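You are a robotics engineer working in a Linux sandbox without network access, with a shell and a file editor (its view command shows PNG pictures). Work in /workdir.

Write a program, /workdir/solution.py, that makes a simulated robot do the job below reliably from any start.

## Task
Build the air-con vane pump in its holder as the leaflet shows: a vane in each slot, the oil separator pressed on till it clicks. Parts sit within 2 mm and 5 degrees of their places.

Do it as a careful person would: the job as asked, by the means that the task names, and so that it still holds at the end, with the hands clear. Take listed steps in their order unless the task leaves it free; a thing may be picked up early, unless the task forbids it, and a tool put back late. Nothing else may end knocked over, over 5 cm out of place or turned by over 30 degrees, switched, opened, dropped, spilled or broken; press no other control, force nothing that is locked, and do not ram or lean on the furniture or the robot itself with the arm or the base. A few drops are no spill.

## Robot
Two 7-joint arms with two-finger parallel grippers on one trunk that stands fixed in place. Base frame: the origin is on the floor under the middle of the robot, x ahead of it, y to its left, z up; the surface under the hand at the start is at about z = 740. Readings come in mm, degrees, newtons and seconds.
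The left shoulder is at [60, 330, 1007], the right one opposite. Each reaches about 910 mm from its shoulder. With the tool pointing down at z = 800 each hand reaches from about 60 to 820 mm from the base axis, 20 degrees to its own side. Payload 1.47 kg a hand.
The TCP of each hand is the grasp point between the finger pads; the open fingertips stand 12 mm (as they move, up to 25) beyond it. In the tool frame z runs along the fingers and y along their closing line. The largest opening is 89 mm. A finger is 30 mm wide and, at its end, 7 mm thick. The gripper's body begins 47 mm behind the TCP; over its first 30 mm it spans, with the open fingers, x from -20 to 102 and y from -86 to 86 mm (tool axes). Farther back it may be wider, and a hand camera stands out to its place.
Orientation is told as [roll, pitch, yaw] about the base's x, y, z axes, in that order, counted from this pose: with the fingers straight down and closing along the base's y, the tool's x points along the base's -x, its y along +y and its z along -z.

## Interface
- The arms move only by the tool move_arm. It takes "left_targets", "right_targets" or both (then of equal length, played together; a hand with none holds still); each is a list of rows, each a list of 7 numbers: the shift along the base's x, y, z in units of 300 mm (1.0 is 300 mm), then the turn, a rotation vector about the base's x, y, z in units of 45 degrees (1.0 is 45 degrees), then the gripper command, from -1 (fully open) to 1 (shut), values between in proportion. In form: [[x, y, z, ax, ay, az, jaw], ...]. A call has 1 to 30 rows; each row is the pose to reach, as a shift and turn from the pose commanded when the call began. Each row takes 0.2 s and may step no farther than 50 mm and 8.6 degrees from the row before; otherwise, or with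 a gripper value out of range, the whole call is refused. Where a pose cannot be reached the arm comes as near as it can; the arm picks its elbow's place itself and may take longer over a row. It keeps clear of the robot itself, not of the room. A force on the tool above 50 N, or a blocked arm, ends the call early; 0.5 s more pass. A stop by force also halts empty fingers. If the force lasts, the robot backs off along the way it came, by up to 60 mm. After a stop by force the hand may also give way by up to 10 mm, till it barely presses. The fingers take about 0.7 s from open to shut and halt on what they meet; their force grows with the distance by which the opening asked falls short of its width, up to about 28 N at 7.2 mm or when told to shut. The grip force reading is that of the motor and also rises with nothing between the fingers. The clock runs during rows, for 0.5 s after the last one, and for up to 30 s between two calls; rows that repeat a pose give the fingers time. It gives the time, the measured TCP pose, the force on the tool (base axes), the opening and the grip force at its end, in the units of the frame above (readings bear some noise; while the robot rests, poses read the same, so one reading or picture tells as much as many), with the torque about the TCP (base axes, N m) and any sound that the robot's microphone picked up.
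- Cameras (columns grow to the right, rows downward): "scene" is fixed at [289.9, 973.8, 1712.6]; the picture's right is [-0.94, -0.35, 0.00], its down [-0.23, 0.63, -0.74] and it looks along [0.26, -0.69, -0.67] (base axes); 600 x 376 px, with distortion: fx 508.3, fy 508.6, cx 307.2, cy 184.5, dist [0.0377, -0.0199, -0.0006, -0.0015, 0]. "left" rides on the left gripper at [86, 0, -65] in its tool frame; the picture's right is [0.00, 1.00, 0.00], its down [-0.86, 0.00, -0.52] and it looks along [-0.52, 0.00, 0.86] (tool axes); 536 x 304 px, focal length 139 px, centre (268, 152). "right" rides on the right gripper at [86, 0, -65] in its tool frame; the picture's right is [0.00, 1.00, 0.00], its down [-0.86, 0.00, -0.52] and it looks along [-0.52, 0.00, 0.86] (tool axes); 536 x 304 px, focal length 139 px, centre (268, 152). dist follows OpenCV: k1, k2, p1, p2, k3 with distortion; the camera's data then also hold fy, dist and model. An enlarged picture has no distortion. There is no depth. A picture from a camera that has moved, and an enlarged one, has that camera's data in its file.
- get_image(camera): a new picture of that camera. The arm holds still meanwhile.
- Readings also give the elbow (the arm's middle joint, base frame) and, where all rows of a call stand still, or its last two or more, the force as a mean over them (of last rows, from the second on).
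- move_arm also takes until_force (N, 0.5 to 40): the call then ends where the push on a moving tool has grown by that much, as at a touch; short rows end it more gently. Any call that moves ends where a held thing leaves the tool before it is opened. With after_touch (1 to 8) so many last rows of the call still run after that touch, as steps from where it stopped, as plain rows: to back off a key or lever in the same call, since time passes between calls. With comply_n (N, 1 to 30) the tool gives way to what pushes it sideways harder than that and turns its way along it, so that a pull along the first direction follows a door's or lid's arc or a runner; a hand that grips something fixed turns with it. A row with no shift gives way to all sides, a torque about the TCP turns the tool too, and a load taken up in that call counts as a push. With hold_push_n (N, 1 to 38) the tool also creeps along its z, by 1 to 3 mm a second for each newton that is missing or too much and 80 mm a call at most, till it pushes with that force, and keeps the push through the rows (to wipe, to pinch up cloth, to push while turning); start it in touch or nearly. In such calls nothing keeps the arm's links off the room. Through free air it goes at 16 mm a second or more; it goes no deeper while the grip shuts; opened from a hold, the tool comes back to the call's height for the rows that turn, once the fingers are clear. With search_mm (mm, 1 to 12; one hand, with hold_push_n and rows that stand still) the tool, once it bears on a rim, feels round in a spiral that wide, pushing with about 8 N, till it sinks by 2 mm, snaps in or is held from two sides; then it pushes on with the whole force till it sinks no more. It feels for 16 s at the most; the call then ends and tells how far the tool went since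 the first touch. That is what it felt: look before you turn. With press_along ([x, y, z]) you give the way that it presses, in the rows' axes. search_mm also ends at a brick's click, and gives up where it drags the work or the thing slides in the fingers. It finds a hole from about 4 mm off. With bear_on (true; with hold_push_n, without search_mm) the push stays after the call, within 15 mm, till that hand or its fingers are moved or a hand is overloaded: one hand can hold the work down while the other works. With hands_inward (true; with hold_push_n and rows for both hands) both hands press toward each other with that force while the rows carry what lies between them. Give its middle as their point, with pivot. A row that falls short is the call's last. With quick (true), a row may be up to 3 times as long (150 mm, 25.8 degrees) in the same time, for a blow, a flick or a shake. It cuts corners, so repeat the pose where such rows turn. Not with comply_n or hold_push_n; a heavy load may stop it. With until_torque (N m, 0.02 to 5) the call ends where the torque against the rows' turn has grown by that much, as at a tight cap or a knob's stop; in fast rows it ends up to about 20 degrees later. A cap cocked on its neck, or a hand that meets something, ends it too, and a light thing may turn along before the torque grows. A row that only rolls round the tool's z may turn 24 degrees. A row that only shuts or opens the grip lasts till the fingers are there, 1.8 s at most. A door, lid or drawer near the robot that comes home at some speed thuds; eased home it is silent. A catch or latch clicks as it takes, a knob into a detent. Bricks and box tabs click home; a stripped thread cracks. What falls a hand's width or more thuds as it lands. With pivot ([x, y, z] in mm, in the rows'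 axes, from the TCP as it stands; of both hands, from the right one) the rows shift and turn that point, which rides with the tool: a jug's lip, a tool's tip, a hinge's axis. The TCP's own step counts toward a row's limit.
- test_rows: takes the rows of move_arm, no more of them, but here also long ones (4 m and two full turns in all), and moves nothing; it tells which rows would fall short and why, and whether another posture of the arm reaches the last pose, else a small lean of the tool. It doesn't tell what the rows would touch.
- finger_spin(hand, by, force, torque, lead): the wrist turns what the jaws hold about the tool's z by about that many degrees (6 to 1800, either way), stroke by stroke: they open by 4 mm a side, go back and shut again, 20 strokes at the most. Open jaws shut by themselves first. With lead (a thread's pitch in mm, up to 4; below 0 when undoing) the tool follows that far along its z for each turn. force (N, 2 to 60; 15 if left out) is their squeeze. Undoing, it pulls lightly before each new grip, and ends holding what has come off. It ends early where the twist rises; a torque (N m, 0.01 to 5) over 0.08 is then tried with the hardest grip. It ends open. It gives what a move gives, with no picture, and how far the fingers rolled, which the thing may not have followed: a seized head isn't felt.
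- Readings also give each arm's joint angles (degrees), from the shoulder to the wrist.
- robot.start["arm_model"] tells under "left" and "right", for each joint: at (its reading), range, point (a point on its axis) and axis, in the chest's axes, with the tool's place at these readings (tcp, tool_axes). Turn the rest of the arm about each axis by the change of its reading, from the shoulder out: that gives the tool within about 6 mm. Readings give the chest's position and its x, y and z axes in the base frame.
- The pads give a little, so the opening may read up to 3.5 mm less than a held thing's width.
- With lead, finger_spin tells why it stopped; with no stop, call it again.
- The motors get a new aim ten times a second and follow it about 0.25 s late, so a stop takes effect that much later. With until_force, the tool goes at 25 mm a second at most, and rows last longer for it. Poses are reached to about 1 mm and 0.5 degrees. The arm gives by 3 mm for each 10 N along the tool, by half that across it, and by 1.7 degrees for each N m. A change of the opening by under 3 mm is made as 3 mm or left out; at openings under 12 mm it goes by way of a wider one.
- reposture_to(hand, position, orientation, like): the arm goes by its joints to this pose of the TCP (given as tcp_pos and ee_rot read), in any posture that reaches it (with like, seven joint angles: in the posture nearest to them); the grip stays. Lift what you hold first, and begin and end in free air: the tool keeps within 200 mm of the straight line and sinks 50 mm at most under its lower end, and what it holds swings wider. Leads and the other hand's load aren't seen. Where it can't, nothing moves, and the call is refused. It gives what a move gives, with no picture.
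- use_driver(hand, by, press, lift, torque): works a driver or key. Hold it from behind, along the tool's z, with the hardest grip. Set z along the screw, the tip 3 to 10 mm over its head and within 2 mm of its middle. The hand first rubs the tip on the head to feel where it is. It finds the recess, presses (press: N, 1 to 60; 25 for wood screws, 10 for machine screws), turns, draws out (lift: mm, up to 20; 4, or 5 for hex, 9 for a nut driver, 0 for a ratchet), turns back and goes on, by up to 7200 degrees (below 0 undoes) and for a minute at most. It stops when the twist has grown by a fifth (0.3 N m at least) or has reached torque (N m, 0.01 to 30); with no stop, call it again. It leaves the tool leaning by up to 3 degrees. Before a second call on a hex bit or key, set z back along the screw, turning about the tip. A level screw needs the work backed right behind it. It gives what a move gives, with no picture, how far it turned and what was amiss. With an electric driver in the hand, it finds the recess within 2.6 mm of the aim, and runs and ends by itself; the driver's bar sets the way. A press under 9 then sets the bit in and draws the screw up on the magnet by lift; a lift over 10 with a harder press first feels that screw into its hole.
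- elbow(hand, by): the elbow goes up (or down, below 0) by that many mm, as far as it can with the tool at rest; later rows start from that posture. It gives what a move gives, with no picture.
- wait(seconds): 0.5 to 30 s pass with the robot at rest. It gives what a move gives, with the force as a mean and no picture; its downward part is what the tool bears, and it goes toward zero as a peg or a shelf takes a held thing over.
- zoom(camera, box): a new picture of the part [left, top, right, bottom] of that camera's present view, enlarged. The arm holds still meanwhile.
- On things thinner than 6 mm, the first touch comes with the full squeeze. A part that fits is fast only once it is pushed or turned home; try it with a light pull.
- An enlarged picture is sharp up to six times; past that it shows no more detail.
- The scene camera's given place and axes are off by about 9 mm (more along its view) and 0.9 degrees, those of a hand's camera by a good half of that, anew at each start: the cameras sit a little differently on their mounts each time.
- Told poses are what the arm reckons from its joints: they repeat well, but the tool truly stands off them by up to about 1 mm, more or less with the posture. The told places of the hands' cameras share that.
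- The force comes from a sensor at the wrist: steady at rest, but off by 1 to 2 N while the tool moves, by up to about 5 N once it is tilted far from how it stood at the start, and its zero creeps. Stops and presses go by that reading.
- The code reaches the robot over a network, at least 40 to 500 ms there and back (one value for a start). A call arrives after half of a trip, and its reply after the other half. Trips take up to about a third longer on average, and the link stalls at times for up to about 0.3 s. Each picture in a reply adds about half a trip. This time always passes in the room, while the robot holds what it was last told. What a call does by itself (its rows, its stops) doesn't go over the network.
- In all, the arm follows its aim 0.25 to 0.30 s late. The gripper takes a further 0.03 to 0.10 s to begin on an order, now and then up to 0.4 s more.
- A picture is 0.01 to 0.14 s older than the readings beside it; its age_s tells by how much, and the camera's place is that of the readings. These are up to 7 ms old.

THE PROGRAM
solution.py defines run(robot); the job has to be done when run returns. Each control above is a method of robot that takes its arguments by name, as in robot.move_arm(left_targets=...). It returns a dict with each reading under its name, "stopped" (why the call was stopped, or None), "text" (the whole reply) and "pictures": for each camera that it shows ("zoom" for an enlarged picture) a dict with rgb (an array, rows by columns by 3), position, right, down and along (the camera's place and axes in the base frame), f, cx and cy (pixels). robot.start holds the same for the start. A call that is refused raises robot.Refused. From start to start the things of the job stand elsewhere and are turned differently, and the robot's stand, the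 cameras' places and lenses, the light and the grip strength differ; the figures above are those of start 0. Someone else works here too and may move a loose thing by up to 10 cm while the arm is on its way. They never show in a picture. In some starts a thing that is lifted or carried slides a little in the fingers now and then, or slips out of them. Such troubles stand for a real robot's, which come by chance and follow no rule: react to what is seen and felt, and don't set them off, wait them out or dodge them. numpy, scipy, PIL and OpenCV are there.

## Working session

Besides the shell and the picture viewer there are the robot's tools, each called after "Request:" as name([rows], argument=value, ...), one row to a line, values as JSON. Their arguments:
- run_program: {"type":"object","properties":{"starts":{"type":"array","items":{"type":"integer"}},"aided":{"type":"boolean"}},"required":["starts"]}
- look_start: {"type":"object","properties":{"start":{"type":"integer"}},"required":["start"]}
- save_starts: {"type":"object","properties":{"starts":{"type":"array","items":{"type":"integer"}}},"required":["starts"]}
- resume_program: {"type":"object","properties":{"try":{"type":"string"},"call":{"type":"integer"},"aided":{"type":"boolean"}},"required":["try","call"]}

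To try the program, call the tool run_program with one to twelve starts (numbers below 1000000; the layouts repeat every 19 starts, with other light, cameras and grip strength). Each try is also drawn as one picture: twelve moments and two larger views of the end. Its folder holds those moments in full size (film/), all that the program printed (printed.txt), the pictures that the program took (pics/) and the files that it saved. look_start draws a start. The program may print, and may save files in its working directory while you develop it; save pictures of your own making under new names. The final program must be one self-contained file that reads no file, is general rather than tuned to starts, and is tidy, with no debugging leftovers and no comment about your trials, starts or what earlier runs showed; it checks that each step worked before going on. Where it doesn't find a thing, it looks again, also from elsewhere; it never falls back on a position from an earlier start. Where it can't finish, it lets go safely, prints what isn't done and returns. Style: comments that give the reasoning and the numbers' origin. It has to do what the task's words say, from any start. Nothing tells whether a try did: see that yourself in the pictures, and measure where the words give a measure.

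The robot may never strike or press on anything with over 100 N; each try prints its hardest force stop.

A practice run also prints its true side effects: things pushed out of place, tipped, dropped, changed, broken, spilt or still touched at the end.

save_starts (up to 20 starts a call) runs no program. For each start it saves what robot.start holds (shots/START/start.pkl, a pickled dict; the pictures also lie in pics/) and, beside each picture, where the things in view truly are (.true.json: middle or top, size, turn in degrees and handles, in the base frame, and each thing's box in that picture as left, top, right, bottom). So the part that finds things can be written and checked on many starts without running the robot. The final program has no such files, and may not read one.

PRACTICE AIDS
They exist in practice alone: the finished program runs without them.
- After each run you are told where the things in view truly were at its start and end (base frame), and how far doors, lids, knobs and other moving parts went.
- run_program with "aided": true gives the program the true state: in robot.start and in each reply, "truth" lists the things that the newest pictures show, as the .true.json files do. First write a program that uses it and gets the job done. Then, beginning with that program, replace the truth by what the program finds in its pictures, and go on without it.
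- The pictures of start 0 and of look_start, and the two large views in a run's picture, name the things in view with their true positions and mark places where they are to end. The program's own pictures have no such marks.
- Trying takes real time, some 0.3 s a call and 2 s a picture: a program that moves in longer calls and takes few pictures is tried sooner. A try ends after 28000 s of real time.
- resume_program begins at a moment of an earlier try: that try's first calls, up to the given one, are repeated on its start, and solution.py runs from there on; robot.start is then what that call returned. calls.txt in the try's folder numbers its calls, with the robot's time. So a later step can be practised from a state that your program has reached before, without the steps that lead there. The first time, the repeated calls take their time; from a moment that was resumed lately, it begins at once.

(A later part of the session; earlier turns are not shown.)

```bash
cd /workdir && cat src/c_arm.py src/d_find.py
```

```text
# ------------------------------------------------------------------------------------------------
# One arm
# ------------------------------------------------------------------------------------------------

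FINGERS_DOWN = np.diag([-1.0, 1.0, -1.0])
# From the arm model: the links' lengths, the angle by which the forearm's axis droops under the
# line from elbow to wrist, and the wrist's place behind the TCP and beside the tool's axis.
UPPER_ARM, FOREARM, DROOP, WRIST_BACK, WRIST_ASIDE = 297.7, 351.2, 12.7, 247.0, 76.0
# The wrist's turn is counted from where the camera faces the elbow. The joint ends at 5 and 355
# degrees; near there, and with a straight wrist, the arm would swing its elbow far out.
TURN_RANGE, LEAST_BEND = (16.0, 344.0), 12.0
# The elbow's housing stands out this far from the joint's middle.
ELBOW_RADIUS = 90.0
# A hand keeps this far from where the other one waits: each camera stands out by 115 mm.
HANDS_APART = 240.0


def tool_axes(yaw, lean=(0, 0, 0)):
    return rot(lean) @ rot([0, 0, yaw]) @ FINGERS_DOWN


def lean_and_yaw(tool):
    lean = swing(-UP, tool[:3, 2])
    return lean, bearing(-(rot(-lean) @ tool[:3, 0]))


class Arm:
    def __init__(self, robot, side):
        self.robot, self.side, self.sign = robot, side, 1 if side == "left" else -1
        self.shoulder = np.array([60.0, 330.0 * self.sign, 1007.0])
        self.model = robot.start["arm_model"][side]
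        self.mount, self.cast = NOMINAL_MOUNT, np.zeros(2, np.float32)
        self.held, self.grasp, self.width = None, None, 0.0
        self.home, self.keep_out, self.parked, self.heard_click = None, None, False, False
        self.read(robot.start)
        self.aim, self.jaw = self.tool, 1 - 2 * min(self.gap / WIDEST, 1)

    def read(self, reply):
        def value(name):
            return np.array(reply[f"{self.side}_{name}"], float)

        angles = Rotation.from_euler("xyz", value("ee_rot"), degrees=True).as_matrix()
        self.tool = pose(value("tcp_pos"), angles @ FINGERS_DOWN)
        self.force, self.torque = value("force"), value("wrist_torque")
        self.gap, self.joints = float(value("finger_gap")), value("joint angles")
        self.stopped = reply["stopped"]
        self.heard_click |= bool(re.search("heard.*(snap|click)", reply["text"]))
        if self.held:
            self.held.pose = self.tool @ self.grasp

    def rest(self, seconds=0.5):
        self.read(self.robot.wait(seconds=seconds))

    # What the arm can reach

    def posture(self, tool):
        """With the elbow at its highest: how much farther the arm reaches, the wrist's turn and its bend."""
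        axes, back = tool[:3, :3], tool[:3, 3] - WRIST_BACK * tool[:3, 2] - self.shoulder
        forearm = back @ axes
        for _ in range(3):
            span = back - WRIST_ASIDE * (axes[:, :2] @ forearm[:2]) / max(length(forearm[:2]), 1e-6)
            far, level = length(span), length(span[:2])
            at_wrist = np.arccos(min((far ** 2 + FOREARM ** 2 - UPPER_ARM ** 2) / (2 * far * FOREARM), 1))
            pitch = np.arctan2(span[2], level) - at_wrist - np.radians(DROOP)
            forearm = np.array([*(span[:2] * np.cos(pitch) / level), np.sin(pitch)]) @ axes
        return UPPER_ARM + FOREARM - far, self.sign * bearing(-forearm) % 360, np.degrees(np.arccos(forearm[2]))

    def wrist_turn(self, tool):
        return self.posture(tool)[1]

    def strain(self, tool):
        """What this pose costs: nothing in the middle of the joints' ranges, endless beyond them."""
        spare, turn, bend = self.posture(tool)
        apart = min(length((tool[:3, 3] - back * tool[:3, 2] - self.keep_out)[:2]) for back in (0, WRIST_BACK))
        margin = min(spare - 8, turn - TURN_RANGE[0], TURN_RANGE[1] - turn, bend - LEAST_BEND, apart - HANDS_APART)
        if margin < 0:
            return np.inf
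        # A part seldom sits in the fingers just as planned, so the last 4 mm or degrees are dear.
        return (0.6 * max(30 - spare, 0) + 0.02 * max(150 - spare, 0) + 0.3 * max(abs(turn - 180) - 135, 0)
                + 0.8 * max(32 - bend, 0) + 5 * max(4 - margin, 0))

    def reaches(self, tool):
        return self.strain(tool) < 14

    # Moving

    def send(self, changes, **options):
        """One call of move_arm; each change is a shift and a rotation vector."""
        rows = [[*(change[:3] / 300), *(change[3:] / 45), self.jaw] for change in changes]
        self.read(self.robot.move_arm(**{f"{self.side}_targets": np.array(rows).tolist()}, **options))

    def play(self, frames, **options):
        """Goes through these tool poses; tells whether it came to the last."""
        for first in range(0, len(frames), 30):
            part = frames[first:first + 30]
            self.send([difference(frame, self.aim) for frame in part], **options)
            self.aim = part[-1]
            miss = difference(self.aim, self.tool)
            if self.stopped or length(miss[:3]) > 3 + 0.8 * length(self.force) or length(miss[3:]) > 3:
                self.aim = self.tool
                return False
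        return True

    def straight(self, goal, step=25.0, **options):
        change = difference(goal, self.aim)
        count = int(max(length(change[:3]) / step, length(change[3:]) / 6)) + 1
        return self.play([nudged(self.aim, change * (k + 1) / count) for k in range(count)], **options)

    def settle(self, goal, within=0.3):
        """Takes out what the joints' friction leaves of a move's error."""
        for _ in range(3):
            miss = difference(goal, self.tool)
            if length(miss[:3]) < within and length(miss[3:]) < 0.35:
                break
            self.aim = self.tool
            self.straight(goal)
        self.aim = goal

    def feel(self, height, force):
        """Goes straight down to that height, or till the push has grown by that force."""
        line = self.aim
        arrived = self.straight(raised(line, height - line[2, 3]), step=4, until_force=force)
        if not arrived:
            self.aim = raised(line, self.tool[2, 3] - line[2, 3])
        return arrived

    def press(self, line, done):
        """Presses down along the line through this pose, harder and harder till done() says so.

        Under a push the arm sags by about 0.9 mm for each newton, slides outward by 0.24 mm and
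        leans by 0.065 degrees. That is allowed for, and the rest is taken out between the steps.
        The tool yields to sideways forces, as the board would slide at about 20 N."""
        outward = heading(bearing(line[:3, 3] - self.shoulder))
        drift = np.r_[0.24 * outward, 0.065 * np.cross(outward, UP)]
        total, last, result = np.zeros(6), 0, False
        for force in (5, 9, 13, 17, 21, 25, 29, 33, 36, 38, 38):
            miss = difference(line, self.tool) + np.r_[0.4 * self.force, 0, 0, 0]
            step = 0.6 * miss * [1, 1, 0, 1, 1, 1] - (force - last) * drift
            self.send([step * share for share in (0.3, 0.6, 0.8, 1, 1, 1)], hold_push_n=force, press_along=[0, 0, -1])
            total, last = total + step, force
            note("press", force, difference(self.tool, line), self.force, self.stopped)
            result = done()
            if result or self.stopped:
                break
        if self.stopped:
            total, last = np.zeros(6), 0
        relief = np.r_[0.9 * last * UP, 0, 0, 0] - total
        self.send([relief * k / 5 for k in range(1, 6)] + [relief + np.r_[12 * UP, 0, 0, 0]])
        self.aim = self.tool
        return result

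    def sweep(self, start, goal):
        """Poses from start to goal that go round the gap in the last joint's range."""
        (lean_0, yaw_0), (lean_1, yaw_1) = lean_and_yaw(start), lean_and_yaw(goal)
        about = self.sign * (self.wrist_turn(goal) - 180 - self.joints[6])
        turn = about + wrapped(yaw_1 - yaw_0 - about)
        shift = goal[:3, 3] - start[:3, 3]
        # A row may go 50 mm and 8.6 degrees; the first and last two are shorter, to spare the grip.
        count = int(max(length(shift) / 42, (abs(turn) + length(lean_1 - lean_0)) / 8.2)) + 1
        paces = np.array([0.35, 0.7] + [1.0] * max(count - 2, 0) + [0.7, 0.35])
        return [pose(start[:3, 3] + shift * share, tool_axes(yaw_0 + turn * share, lean_0 + (lean_1 - lean_0) * share))
                for share in np.cumsum(paces) / paces.sum()]

    # The elbow

    def chain(self, joints):
        """By the arm model: a point on each joint's axis, the axes, and the tool's pose."""
        frame, points, axes = pose(self.robot.start["chest position"]), [], []
        for point, axis, angle in zip(self.model["point"], self.model["axis"], joints - self.model["at"]):
            points.append(apply(frame, point))
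            axes.append(frame[:3, :3] @ axis)
            turn = rot(angle * np.array(axis))
            frame = frame @ pose(point - turn @ point, turn)
        return np.array(points), np.array(axes), frame @ pose(self.model["tcp"], np.transpose(self.model["tool_axes"]))

    def foresee(self, joints, frames, partition):
        """The arm follows tool poses with the least motion of its joints, so its elbow drifts. Gives
        what that would cost from this posture on, and the elbow's least room to the partition."""
        low, high = np.array(self.model["range"]).T
        elbows, spare = [], []
        for frame in frames:
            for _ in range(2):
                points, axes, tool = self.chain(joints)
                rates = np.c_[np.radians(np.cross(axes, tool[:3, 3] - points)), axes].T
                joints = joints + np.clip(np.linalg.pinv(rates) @ difference(frame, tool), -20, 20)
            elbows.append(points[3])
            spare.append(np.minimum(joints - low, high - joints).min())
        room = partition.distance(np.array(elbows)).min() - ELBOW_RADIUS
        # All grasps are planned for an elbow in the upright plane through shoulder and wrist.
        aside = abs((points[3] - points[0]) @ heading(bearing(points[5] - points[0]) + 90))
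        return aside + 3 * max(60 - room, 0) + 8 * max(10 - min(spare), 0), room

    def elbow_swing(self, way):
        """The postures that the arm passes, 9 degrees apart, as its elbow swings with the tool at rest."""
        joints, step = self.joints, way * np.eye(7)[2]
        low, high = np.array(self.model["range"]).T
        postures = []
        while len(postures) < 40 and (joints > low + 2).all() and (joints < high - 2).all():
            postures.append(joints)
            points, axes, _ = self.chain(joints)
            # Seven joints and six ways to move the tool leave one blend that doesn't move it.
            blend = np.linalg.svd(np.c_[axes, np.cross(points, axes) / 500].T)[2][-1]
            step = 3 * blend * np.sign(blend @ step)
            joints = joints + step
        return postures[3::3]

    def ready_elbow(self, frames, partition):
        """Swings the elbow to where it is best placed for going through these poses, if that gains
        enough. It goes in stages of 27 degrees, so that the tool strays by no more than 5 mm."""
        cost, stages = self.foresee(self.joints, frames, partition)[0], []
        least = cost - 40
        for way in (1, -1) if cost > 60 else ():
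            postures = self.elbow_swing(way)
            for k, joints in enumerate(postures):
                cost = self.foresee(joints, frames, partition)[0] + k
                if cost < least:
                    least, stages = cost, postures[k % 3:k + 1:3]
        place = self.aim[:3, 3].tolist()
        angles = Rotation.from_matrix(self.aim[:3, :3] @ FINGERS_DOWN).as_euler("xyz", degrees=True).tolist()
        for joints in stages:
            try:
                self.read(self.robot.reposture_to(hand=self.side, position=place, orientation=angles, like=joints.tolist()))
            except self.robot.Refused:
                break
            self.aim = self.tool

    def cross(self, frames, partition):
        """Goes through these poses, of which the first is the present one. Where the elbow would
        come near the partition on the way, it stops halfway and swings it in once more."""
        self.ready_elbow(frames, partition)
        if self.foresee(self.joints, frames, partition)[1] < 25 and len(frames) > 4:
            half = len(frames) // 2
            return self.cross(frames[:half + 1], partition) and self.cross(frames[half:], partition)
        return self.play(frames)

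    # The fingers

    def open_to(self, gap):
        jaw = 1 - 2 * gap / WIDEST
        if jaw != self.jaw:
            self.jaw = jaw
            self.play([self.aim])

    def check_grip(self):
        if self.held and self.gap < self.width - 2.5:
            part, self.held = self.held, None
            raise Lost(f"the {part.name} has slipped out of the fingers")

    # Looking

    def look(self, points=None, margin=0.0, box=None):
        """An enlarged picture of these points and `margin` mm around them, or of a box of pixels."""
        self.rest()
        if box is None:
            seen = apply(inverse(self.tool @ self.mount), points)
            depth = np.maximum(seen[:, 2:], 20)
            pixels, around = PICTURE / 2 + FOCAL * seen[:, :2] / depth, FOCAL * margin / depth
            low, high = (pixels - around).min(axis=0), (pixels + around).max(axis=0)
            # Enlarged pictures gain detail up to six times.
            half = PICTURE / 2 * np.clip(((high - low) / PICTURE).max(), 1 / 6, 0.9)
            middle = np.clip((low + high) / 2, half, PICTURE - half)
            box = [*(middle - half), *(middle + half)]
        reply = self.robot.zoom(camera=self.side, box=[float(edge) for edge in box])
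        return View(reply["pictures"]["zoom"], self)


# ------------------------------------------------------------------------------------------------
# Recognising loose parts
# ------------------------------------------------------------------------------------------------

# The turns from upright in which each part can lie at rest. The separator can also lie on its
# nipple and shoulder.
RESTING = {PIN: [(90, 0, 0), (0, 0, 0)], CYLINDER: [(0, 0, 0)], ROTOR: [(0, 0, 0), (90, 0, 0)],
           VANE: [(90, 0, 0), (0, 90, 0), (0, 0, 0)], PLATE: [(0, 0, 0)],
           SEPARATOR: [(0, 0, 0), (90, 0, 0), (148, 0, 0)]}
SMALL = (PIN, VANE)


def tilt_of(frame):
    return angle_between(frame[:3, 2], UP)


def patches(mask, least):
    """The mask's connected patches of at least so many pixels, largest first."""
    labels, count = ndimage.label(cv2.morphologyEx(mask.astype(np.uint8), cv2.MORPH_OPEN, np.ones((2, 2))))
    sizes = np.bincount(labels.ravel(), minlength=count + 1)[1:]
    return [labels == 1 + index for index in np.argsort(-sizes) if sizes[index] >= least]


def board_outline(views, height):
    """Middle, sorted side lengths and heading of the short side of the red board, or None."""
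    points = []
    for view in views:
        for patch in patches(view.colours() == RED, 300)[:3]:
            points.append(view.on_level(np.argwhere(patch)[:, ::-1], height)[:, :2])
    if not points:
        return None
    points = np.vstack(points)
    points = points[np.linalg.norm(points - np.median(points, axis=0), axis=1) < 480]
    if not len(points):
        return None
    middle, sides, angle = cv2.minAreaRect(points.astype(np.float32))
    return np.r_[middle, height], np.sort(sides), wrapped(angle + 90 * (sides[0] > sides[1]), 180)


def laid_down(shape, axes, point, height):
    """Pose of a shape with these axes whose middle is over the point and which rests at that height."""
    place = point - axes @ shape.middle
    return pose([place[0], place[1], height - (shape.points @ axes[2]).min()], axes)


def resting_poses(things, shape, view, pixel):
    """The ways in which the shape could lie where the view shows something at this pixel."""
    eye = view.camera()[:3, 3]
    behind = first_hits(things, eye, unit(view.on_level(pixel, 0) - eye))
    spot = view.on_level(pixel, behind[2] + (4 if shape in SMALL else 20))
    radius = 0.9 * shape.middle[2] if shape in SMALL else shape.solids[0].radius
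    ring = np.array([heading(angle) for angle in range(0, 360, 15)])
    grounds = first_hits(things, spot + max(radius, 16) * ring + 20 * UP, -UP)[:, 2]
    levels = {round(level) for level in np.percentile(grounds, (15, 50, 85), method="nearest")}
    options = []
    for turn in RESTING[shape]:
        yaws = range(0, 180 if shape in SMALL else 360, 15) if any(turn) or shape is VANE else [0]
        options += [(rot([0, 0, yaw]) @ rot(turn), level) for yaw in yaws for level in levels]
    # A part may also lean on a step, which then lies between one and two radii from its low side.
    if shape in SMALL:
        for way, step, low in zip(ring, grounds - np.roll(grounds, 12), np.roll(grounds, 12)):
            if 3 < step < 1.2 * radius:
                lean = np.degrees(np.arcsin(step / (1.7 * radius)))
                options.append((rot([0, 0, bearing(way) + 90]) @ rot([90 - lean, 0, 0]), low))
    elif shape is not ROTOR and 3 < np.ptp(grounds):
        step = min(np.ptp(grounds), BOARD_Z - TABLE_Z)
        uphill = unit((np.minimum(grounds, grounds.min() + step) - grounds.min()) @ ring)
        options.append((rot(np.degrees(np.arcsin(step / (1.35 * radius))) * np.cross(uphill, UP)), grounds.min()))
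    # On the pump, a large part can hang at any height and lean any way.
    if shape not in SMALL and np.ptp(grounds) > 30:
        leans = [np.zeros(3)] + [tilt * heading(way) for tilt in (15, 30) for way in range(0, 360, 45)]
        options += [(rot(lean), level) for lean in leans for level in np.arange(grounds.min(), grounds.max() + 6, 12)]
    # The top of a pin or vane that stands on the pump shows against the board beyond it.
    if shape in SMALL:
        sight = np.array([view.on_level(pixel, behind[2] + height) for height in range(30, 170, 8)])
        under = first_hits(things, sight, -UP)[:, 2]
        for level in {round(level) for level in under[sight[:, 2] - under < 2 * shape.middle[2]]} - levels:
            options += [(rot([0, 0, yaw]), level) for yaw in (range(0, 180, 15) if shape is VANE else [0])]
    frames = []
    for axes, level in options:
        frame = laid_down(shape, axes, spot, level)
        # Mostly the top faces stand out: the bright sides mirror the board.
        seen_at = (apply(frame, shape.middle)[2] + apply(frame, shape.points)[:, 2].max()) / 2
        frames.append(laid_down(shape, axes, view.on_level(pixel, seen_at), level))
    return frames


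def right_way_round(views, frame, others):
    """The rotor's body fits either way round. Its shaft is 22 mm longer at the lower end."""
    def long_end(way):
        shares = []
        for view in views:
            edges = visible_edges(view, Thing("", ROTOR, way), others)
            shares.append(confirmed(view, way, edges[edges[:, 2] < 20], 5))
        return np.mean(shares)

    flipped = frame @ pose([0, 0, 40 + 76], rot([180, 0, 0]))
    note("ends", long_end(frame), long_end(flipped))
    return flipped if long_end(flipped) > long_end(frame) + 0.15 else frame


def fit_loose(views, part, others, room):
    """Fits a part that lies free, from its rough pose."""
    shape = part.shape
    part.pose = best_turn(views, shape, part.pose, others)
    part.pose = refine(views, [part], [4, 4, 2, 5, 5, 5], others, reaches=(10, 7, 5, 3, 2))[0]
    if shape is ROTOR and tilt_of(part.pose) > 45:
        part.pose = right_way_round(views, part.pose, others)
    # One picture tells height and tilt poorly. But nothing leans by only a few degrees on a flat
    # top, and the part has to bear on what is under it.
    upward = part.pose[2, :3]
    flats = [UP, unit(upward * [1, 1, 0])] if shape is not VANE else [*np.eye(3), *-np.eye(3)]
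    flat = max(flats, key=lambda candidate: candidate @ upward)
    is_flat = angle_between(flat, upward) < (7 if shape in SMALL else 3.5)
    if is_flat:
        part.pose = nudged(part.pose, np.r_[0, 0, 0, swing(part.pose[:3, :3] @ flat, UP)], shape.middle)
    points = part.points()[::3]
    afloat = (points[:, 2] - first_hits(others + room, points + 2 * UP, -UP)[:, 2]).min()
    if abs(afloat) < 5:
        ray = part.middle() - views[0].camera()[:3, 3]
        part.pose = shifted(part.pose, -afloat * ray / ray[2])
    part.pose = best_turn(views, shape, part.pose, others)
    part.pose = refine(views, [part], [2, 2, 0.3, 0, 0, 3] if is_flat else [2, 2, 0.7, 2, 2, 2], others)[0]


def pin_flanks(view, pin, others):
    """How clearly the fainter flank of a pin shows, from 0 to 1. The rim of a larger part looks
    much like a pin, so an edge doesn't count within 5 pixels of one that a known thing has."""
    edges, to_camera = visible_edges(view, pin, others), inverse(view.camera())
    if not len(edges):
        return 0.0
    pixels, normals = edge_normals(view, to_camera @ pin.pose, edges)
    shown = view.edge_strength(pixels, normals)
    for thing in others:
        known, across = edge_normals(view, to_camera @ thing.pose, visible_edges(view, thing, others, most=2000))
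        between = pixels[:, None] - known
        shown *= ~((np.abs((between * across).sum(axis=2)) < 5) & (np.linalg.norm(between, axis=2) < 9)
                   & (np.abs(normals @ across.T) > 0.9)).any(axis=1)
    foot, top = view.project(apply(pin.pose, [0 * UP, 2 * PIN.middle]))
    aside = unit(top - foot)[::-1] * [1, -1]
    # Each sample counts by the length that it has in the picture.
    weight = np.linalg.norm(view.project(apply(pin.pose, edges[:, :3] + edges[:, 3:])) - pixels, axis=1)
    weight *= np.abs(normals @ aside) > 0.7
    left = (pixels - foot) @ aside > 0
    return min(shown[side] @ weight[side] / max(weight[side].sum(), 0.25 * weight.sum(), 1) for side in (left, ~left))


def evidence(view, part, others):
    """Over 0.5 where the view shows the loose part. A pin mirrors what it lies on, so its outline is
    less sharp than the gleam along its back: it needs less agreement, but both of its flanks."""
    share = agreement([view], part, others)
    if part.shape is PIN:
        return share + 0.14 if pin_flanks(view, part, others) > 0.57 else 0.0
    return share


def recognise(view, pixel, shape, things, room):
    """How well the shape fits what lies at this pixel, and its pose there. The merit is the
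    evidence of its edges, lessened as far as the colours disagree with its outline."""
    grey, hand = view.rgb.mean(axis=2), gripper(view.tool, view.gap)
    own = view.colours() == (BRASS if shape is SEPARATOR else GREY)
    if shape is VANE:
        own &= grey < np.median(grey)
    # The sides of a standing pin or vane mirror the board; only their small tops keep their colour.
    enough = 0.1 if shape in SMALL else 0.35
    free = ~view.outline([*things, hand])
    frames = resting_poses(things + room, shape, view, pixel)
    best = 0.0, None
    trials = (Thing("", shape, frame) for _, frame in scan([view], shape, frames, 0.4 * shape.size + 6, things, step=2.0))
    # A part neither floats nor reaches into another thing.
    for thing in itertools.islice((trial for trial in trials if -6 < clearance(trial, things + room) < 8), 5):
        fit_loose([view], thing, things, room)
        whole = view.outline([thing])
        covered = whole & ~view.outline([*things, hand], above=thing.points()[:, 2].min() + 3)
        if covered.sum() < 0.4 * whole.sum() + 1 or clearance(thing, things) < -2.5:
            continue
        around = ndimage.binary_dilation(covered, iterations=12) & ~ndimage.binary_dilation(covered, iterations=3) & free
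        spill = (own & around).sum() / max(around.sum(), 1)
        merit = evidence(view, thing, things) * min(own[covered].mean() / enough, 1) * (1 - spill)
        best = max(best, (merit, thing.pose), key=lambda entry: entry[0])
    return best
```

```bash
cd /workdir && cat src/e_plan.py
```

```text
# ------------------------------------------------------------------------------------------------
# Choosing a hand and a grasp
# ------------------------------------------------------------------------------------------------

# Width between the pads, and the stretch of the part's height that stays free in its place: the
# top of a pin or vane, the cylinder's wall (it is wider than the jaws), the rotor's stub, the
# plate's hub and the separator's body.
GRIPS = {PIN: (6, 37, 53), CYLINDER: (22, 13, 36), ROTOR: (14, 79, 93), VANE: (4, 24, 35.5),
         PLATE: (32, 13.7, 26), SEPARATOR: (40, 4, 25)}
# A part that lies on its side or head is taken across, and passed to the other hand: the width,
# the stretch that is so wide, and places along it that leave one of the GRIPS free.
SIDE_GRIPS = {PIN: [(6, 1, 53, (14, 40, 4, 50))], VANE: [(15, 1, 34.5, (3, 32.5, -4, 39.5))],
              ROTOR: [(50, 40, 76, (57,)), (14, 1, 40, (22, 14))], SEPARATOR: [(40, 0, 25, (12,))]}
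PAD_HALF_WIDTH, PAD_LENGTH = 15.0, 36.0
HOVER = 55.0


class Plan:
    """A hand, its pose in the part's frame and the width that it holds. If the part can go to its
    place like that: its goal there, and how far above the goal it is let go."""

    def __init__(self, arm, grasp, width, goal=None, early=0):
        self.arm, self.grasp, self.width, self.goal, self.early = arm, grasp, width, goal, early


def opening(width):
    """The opening with which the fingers pass a part of that width."""
    return min(width + (14 if width < 25 else 18), WIDEST)


def way_out(tool):
    """The steepest way up that runs along the pads."""
    return unit(UP - tool[2, 1] * tool[:3, 1])


def holds(shape):
    """Ways to lay the pads on the part, cheapest first: (cost, tilt, place of the fingertips).
    The tool may tilt about the closing line, which lengthens the arm's reach."""
    _, low, high = GRIPS[shape]
    across = np.linspace(-7, 7, 8) if shape is VANE else [0.0]
    face = np.array([(x, z) for x in across for z in np.linspace(low, high, 16)])
    found = []
    for tilt in (0, 8, 16, 24, 32, 40, 48, 56) if shape is not CYLINDER else (0, 8, 16):
        sine, cosine = np.sin(np.radians(tilt)), np.cos(np.radians(tilt))
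        for aside in np.arange(-15, 12.1, 1.5) if shape is not CYLINDER else [0.0]:
            # A tilted tool's lowest edge is less sure of its height.
            tip = np.array([aside, low + PAD_HALF_WIDTH * sine + 0.04 * tilt * (shape is ROTOR)])
            sideways, back = (face - tip) @ [cosine, -sine], (face - tip) @ [sine, cosine]
            inside = np.minimum(PAD_HALF_WIDTH - np.abs(sideways), 4 * np.minimum(back + 0.5, PAD_LENGTH - back))
            contact = np.clip(inside / 5, 0, 1).mean()
            if contact > 0.45:
                cost = tilt + 30 * (1 - contact) + 0.2 * abs(sideways.mean())
                found += [(cost, sign * tilt, sign * tip[0], tip[1]) for sign in ((1, -1) if tilt else (1,))]
    return sorted(found)


def grasps(shape, tilt, aside, height):
    """All round the part: the tool's pose in the part's frame, and the width it will hold."""
    width, axes = GRIPS[shape][0], rot([0, tilt, 0]) @ FINGERS_DOWN
    for angle in range(0, 360, 180 if shape is VANE else 15):
        tips = [np.array([aside, 0, height])]
        if shape is CYLINDER:
            # The inner pad lies in the oval bore as a chord, with both of its edges on the wall.
            radii, along, out = np.array([25.6, 30.3]), heading(angle)[:2], heading(angle + 90)[:2]
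            chord = radii ** 2 * out / length(radii * out) * np.sqrt(1 - (PAD_HALF_WIDTH * length(along / radii)) ** 2)
            width = 46 - chord @ out
            tips = [np.array([side * chord @ along, side * (46 - width / 2), height]) for side in (1, -1)]
        for tip in tips:
            yield spun(angle) @ pose(tip - axes[:, 2] * fingertip(width), axes), width


def side_grasps(part):
    """Ways to take a lying part from above: (cost, tool pose at its deepest, width, points that the
    pads may touch). Last come a pin's or vane's ends, which serve only to lay it down elsewhere."""
    shape, axes = part.shape, part.pose[:3, :3]
    level = across = unit(np.cross(axes[:, 2], UP))
    families = []
    for width, low, high, places in SIDE_GRIPS[shape]:
        if shape is VANE:
            across, width = (axes[:, 0], width) if abs(axes[2, 0]) < 0.7 else (axes[:, 1], 4)
        line = apply(part.pose, np.outer(np.arange(low, high), UP))
        # The rotor is heavy, so it matters more how far from its middle it is held.
        families += [((0.3 + (shape is ROTOR)) * abs(place - shape.middle[2]), apply(part.pose, place * UP), across, width, line)
                     for place in places]
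    if shape in SMALL:
        line = part.middle() + np.outer(np.linspace(-2.5, 2.5, 12), level)
        families += [(70, part.middle() + aside * level, axes[:, 2], 2 * shape.middle[2], line) for aside in (0, 12, -12)]
    # The tool may tilt about its closing line, and roll round a thick part as far as the ground lets it.
    tilts, rolls = (0, 10, -10, 20, -20, 32, -32), [0] if shape in SMALL else (0, 12, -12, 22, -22, 33, -33, 45, -45)
    for (cost, point, closing, width, line), side, tilt, roll in itertools.product(families, (1, -1), tilts, rolls):
        x = unit(np.cross(side * closing, -UP))
        tool = np.c_[x, side * closing, np.cross(x, side * closing)] @ rot([roll, 0, 0]) @ rot([0, tilt, 0])
        # The other hand comes over the free end, so body and camera should lean away from it.
        free_end = -axes[:, 2] if shape in SMALL and (point - part.middle()) @ axes[:, 2] > 0 else axes[:, 2]
        crowding = max((0.12 * tool[:, 0] - tool[:, 2]) @ free_end, 0)
        yield cost + abs(tilt) + abs(roll) + 160 * crowding, pose(point + (10 - fingertip(width)) * tool[:, 2], tool), width, line


class Planner:
    """Plans for one part. Tilt, poor contact, a strained arm, much turning and close neighbours
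    all cost. `level` is the height of travel; `failed` lists hands and tool poses that have led nowhere."""

    def __init__(self, arms, part, things, level, failed):
        self.arms, self.part, self.level, self.failed = arms, part, level, failed
        self.others = [thing for thing in things if thing is not part]
        self.strains, self.rooms = {}, {}

    def strain(self, arm, tool, frame):
        """The cost of reaching this pose and the travel height over it, and the wrist's turn there."""
        key = arm.side, np.round(tool, 2).tobytes()
        if key not in self.strains:
            lowest = min(apply(frame, self.part.shape.points)[:, 2].min(), tool[2, 3] - 30)
            cost = arm.strain(tool)
            if cost < np.inf:
                cost = max(cost, arm.strain(raised(tool, max(self.level - lowest, HOVER))))
                for one, bad in self.failed:
                    if one is arm and length(bad[:3, 3] - tool[:3, 3]) < 60:
                        cost += 8 + 25 * (length(difference(bad, tool)[3:]) < 25)
            self.strains[key] = cost, arm.wrist_turn(tool) if cost < np.inf else 0
        return self.strains[key]

    def room(self, tool, width):
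        key = np.round(tool, 2).tobytes()
        if key not in self.rooms:
            self.rooms[key] = min(clearance(gripper(tool, gap), self.others, 10) for gap in (width, opening(width)))
        return self.rooms[key]

    def put_costs(self, arm, grasp, goals, turn):
        for goal in goals:
            cost, put_turn = self.strain(arm, goal @ grasp, goal)
            if cost < np.inf:
                yield cost + 0.03 * abs(put_turn - turn), goal

    def release(self, grasp, width, goal, margin):
        """(cost, how early to let go). A vane slides the last of its way alone, as the fingers
        can't follow it past the rotor's stub."""
        options = [(np.inf, 0)]
        for early in np.arange(14, 31, 2) if self.part.shape is VANE else [0]:
            room = self.room(raised(goal @ grasp, early), width)
            if room > margin:
                options.append((0.7 * early + 3 * max(4 - room, 0) + 3 * max(early - 24, 0), early))
        return min(options)

    def for_held(self, arm, grasp, width, goals, turn, margin):
        """(cost, plan) that brings a part which is held like this to one of the goals."""
        least, best = np.inf, None
        for cost, goal in sorted(self.put_costs(arm, grasp, goals, turn), key=lambda option: option[0]):
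            if cost < least:
                extra, early = self.release(grasp, width, goal, margin)
                if cost + extra < least:
                    least, best = cost + extra, Plan(arm, grasp, width, goal, early)
        return least, best

    def for_upright(self, goals):
        """The cheapest plan that takes the part straight to one of the goals, or None."""
        part, best, least = self.part, None, np.inf
        for hold_cost, *hold in holds(part.shape):
            if hold_cost > least:
                break
            options = []
            for (grasp, width), arm in itertools.product(list(grasps(part.shape, *hold)), self.arms):
                pick_cost, turn = self.strain(arm, part.pose @ grasp, part.pose)
                if pick_cost < np.inf:
                    pick_cost += hold_cost + 3 * arm.parked + 0.01 * abs(turn - arm.joints[6] - 180)
                    options += [(pick_cost + cost, arm, grasp, width, goal)
                                for cost, goal in self.put_costs(arm, grasp, goals, turn)]
            for cost, arm, grasp, width, goal in sorted(options, key=lambda option: option[0]):
                if cost >= least:
                    break
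                room = self.room(part.pose @ grasp, width)
                if room > 1.0:
                    extra, early = self.release(grasp, width, goal, 1.2)
                    if cost + extra + 2 * (10 - room) < least:
                        best, least = Plan(arm, grasp, width, goal, early), cost + extra + 2 * (10 - room)
        return best

    def for_lying(self):
        """The cheapest plan that lifts a lying part, or None. The fingers go as deep as the ground
        lets them; their pads end 2 mm short of their tips."""
        part, best, least = self.part, None, np.inf
        options = [(cost + self.strain(arm, tool, part.pose)[0] + 0.01 * length(tool[:3, 3] - arm.shoulder), arm, tool, *rest)
                   for cost, tool, *rest in side_grasps(part) for arm in self.arms]
        for cost, arm, tool, width, line in sorted(options, key=lambda option: option[0]):
            if cost >= least:
                break
            for _ in range(4):
                tool = shifted(tool, max(0.4 - self.room(tool, width), 0) * way_out(tool))
            x, _, z = apply(inverse(tool), line).T
            contact = np.sum((np.abs(x) < PAD_HALF_WIDTH - 0.5) & (z < fingertip(width) - 1.4))
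            # Fingers that only just pass the middle of a thick part would squeeze it out.
            contact *= part.shape in SMALL or z.min() < fingertip(width) - 5
            cost += 1.5 * max(14 - contact, 0) + 8 * max(2 - self.room(raised(tool, 3), width + 4), 0)
            if contact > 2 and self.room(tool, width) > 0.2 and cost < least:
                best, least = Plan(arm, inverse(part.pose) @ tool, width), cost
        return best

    def ways_out(self):
        """Level shifts that the lying part is free to make, those that gain the most room first."""
        part, ways = self.part, []
        ground = part.points()[:, 2].min()
        around = [thing for thing in self.others if thing.points()[:, 2].max() > ground + 2]
        tightest = min(clearance(part, around), 0) - 0.5
        for angle in range(0, 360, 20):
            for distance in range(8, 73, 8):
                moved = Thing("", part.shape, shifted(part.pose, distance * heading(angle)))
                room = clearance(moved, around, 20)
                if room < tightest:
                    break
                # The gripper is widest from 70 mm over its tips on.
                above = min([70] + [thing.distance(moved.middle() + 70 * UP) for thing in around])
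                falls = first_hits(self.others, moved.middle(), -UP)[2] < ground - 3
                ways.append((0.15 * distance - room - 0.6 * above + 15 * falls, distance * heading(angle)))
        return [shift for _, shift in sorted(ways, key=lambda way: way[0])]

    def for_dragging(self):
        """(hand, pose with the shut fingertips on the part, shift that brings it into the open), or
        None. The tool may lean; one edge of its tips is then level, best across the part."""
        part, options = self.part, []
        solid = Thing("", Shape(part.shape.solids, edges=[part.shape.plain]), part.pose)
        leans = [(0, 0, 0)] + [sign * size * axis for size in (14, 28, 42) for sign in (1, -1) for axis in np.eye(3)[:2]]
        for share in (0, 0.7, -0.7):
            top = first_hits([solid], part.middle() + share * part.shape.middle[2] * part.pose[:3, 2] + 40 * UP, -UP)
            for arm, yaw, lean in itertools.product(self.arms, range(0, 360, 20), leans):
                axes = tool_axes(yaw) @ rot(lean)
                edge = -np.sign(np.round(axes[2, :2], 3)) * [PAD_HALF_WIDTH, 7]
                tool = pose(top - axes @ [*edge, fingertip(0)], axes)
                along = abs(axes[:, int(abs(lean[1]) > 0)] @ part.pose[:3, 2])
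                options.append((self.strain(arm, tool, part.pose)[0] + length(lean) + 10 * abs(share) + 10 * along, arm, tool))

        def free(tool):
            return clearance(gripper(tool, 0), self.others, 5) > 1.5

        ways = self.ways_out()[:12]
        for cost, arm, tool in sorted(options, key=lambda option: option[0]):
            if (cost < np.inf and clearance(gripper(raised(tool, 3), 0), [solid]) > 0
                    and all(free(raised(tool, height)) for height in (0, 20, 50))):
                for shift in ways:
                    if arm.strain(shifted(tool, shift)) < np.inf and all(free(shifted(tool, k / 3 * shift)) for k in (3, 2, 1)):
                        return arm, tool, shift
        return None

    def meeting(self, giver, given, taker, grasp, point):
        """(cost, the part's pose) at which two hands point at each other, each from its own side.
        The rotor is heavy enough to pivot between the taker's pads, if it leans that way."""
        apart = angle_between(given[:3, 2], grasp[:3, 2])
        tipping = np.cross(heading(-90 * giver.sign), UP)
        options = [(np.inf, None)]
        for share in (0.5, 0.35, 0.65, 0.85):
            most = max(share, 1 - share) * apart
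            if not 10 < most < 88:
                continue
            wanted = [rot(lean * tipping) @ -UP for lean in (share * apart, (share - 1) * apart)]
            axes = Rotation.align_vectors(wanted, [given[:3, 2], grasp[:3, 2]])[0].as_matrix()
            frame = pose(point - axes @ self.part.shape.middle, axes)
            cost = giver.strain(frame @ given) + max(taker.strain(frame @ raised(grasp, back)) for back in (0, 100))
            options.append((cost + 0.2 * most + 80 * (self.part.shape is ROTOR) * abs((frame @ grasp)[2, 0]), frame))
        return min(options, key=lambda option: option[0])

    def for_passing(self, giver, taker, goals, point):
        """The taker's plan and the part's pose as it changes hands near that point, or None."""
        given, best, least = inverse(giver.grasp), None, np.inf
        giving = [gripper(given, gap) for gap in (giver.width, opening(giver.width))]
        for hold_cost, *hold in holds(self.part.shape):
            if hold_cost > least:
                break
            for grasp, width in grasps(self.part.shape, *hold):
                cost, frame = self.meeting(giver, given, taker, grasp, point)
                if hold_cost + cost >= least:
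                    continue
                room = min(clearance(gripper(raised(grasp, back), gap), giving, 8)
                           for back, gap in ((0, width), (0, opening(width)), (40, WIDEST)))
                if room > 2.5:
                    extra, plan = self.for_held(taker, grasp, width, goals, taker.wrist_turn(frame @ grasp), 1.2)
                    cost += hold_cost + extra + 3 * (8 - room)
                    if cost < least:
                        best, least = (plan, frame), cost
        return best

    def for_straightening(self):
        """(hand, two grasps) that take a seated pin along most of its length, crosswise, or None."""
        options = []
        for arm in self.arms:
            cheapest = [(np.inf, None, 0)] * 24
            for tilt in (0, 8, -8, 16, -16, 24, -24):
                for k, (grasp, width) in enumerate(grasps(PIN, tilt, -0.25 * tilt, 22 + 0.25 * abs(tilt))):
                    cost, turn = self.strain(arm, self.part.pose @ grasp, self.part.pose)
                    if cost + abs(tilt) < cheapest[k][0] and self.room(self.part.pose @ grasp, width) > 3:
                        cheapest[k] = cost + abs(tilt), grasp, turn
            for k, side in itertools.product(range(24), (6, -6)):
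                (cost, first, turn), (next_cost, second, next_turn) = cheapest[k], cheapest[(k + side) % 24]
                turning = abs(turn - arm.joints[6] - 180) + abs(next_turn - turn)
                options.append((cost + next_cost + 10 * arm.parked + 0.03 * turning, arm, (first, second)))
        cost, *best = min(options, key=lambda option: option[0])
        return best if cost < np.inf else None

    def for_pressing(self, top):
        """(hand, pose) in which the shut fingertips lie on this point, or None. Where the tool has
        to tilt, its lowest edge goes 1.5 mm past the point, so that it can't slip off. The nearer
        shoulder presses harder."""
        options = []
        for arm, yaw, tilt in itertools.product(self.arms, range(0, 360, 15), (0, 8, -8, 16, -16)):
            axes = tool_axes(yaw) @ rot([0, tilt, 0])
            tool = pose(top - axes @ [-np.sign(tilt) * (PAD_HALF_WIDTH - 1.5), 0, fingertip(0)], axes)
            cost, turn = self.strain(arm, tool, self.part.pose)
            cost += abs(tilt) + 0.03 * abs(turn - arm.joints[6] - 180) + 3 * arm.parked + 0.2 * length(top - arm.shoulder)
            options.append((cost, arm, tool))
        for cost, arm, tool in sorted(options, key=lambda option: option[0]):
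            if cost < np.inf and clearance(gripper(raised(tool, 3), 0), self.others) > 1.5:
                return arm, tool
        return None
```

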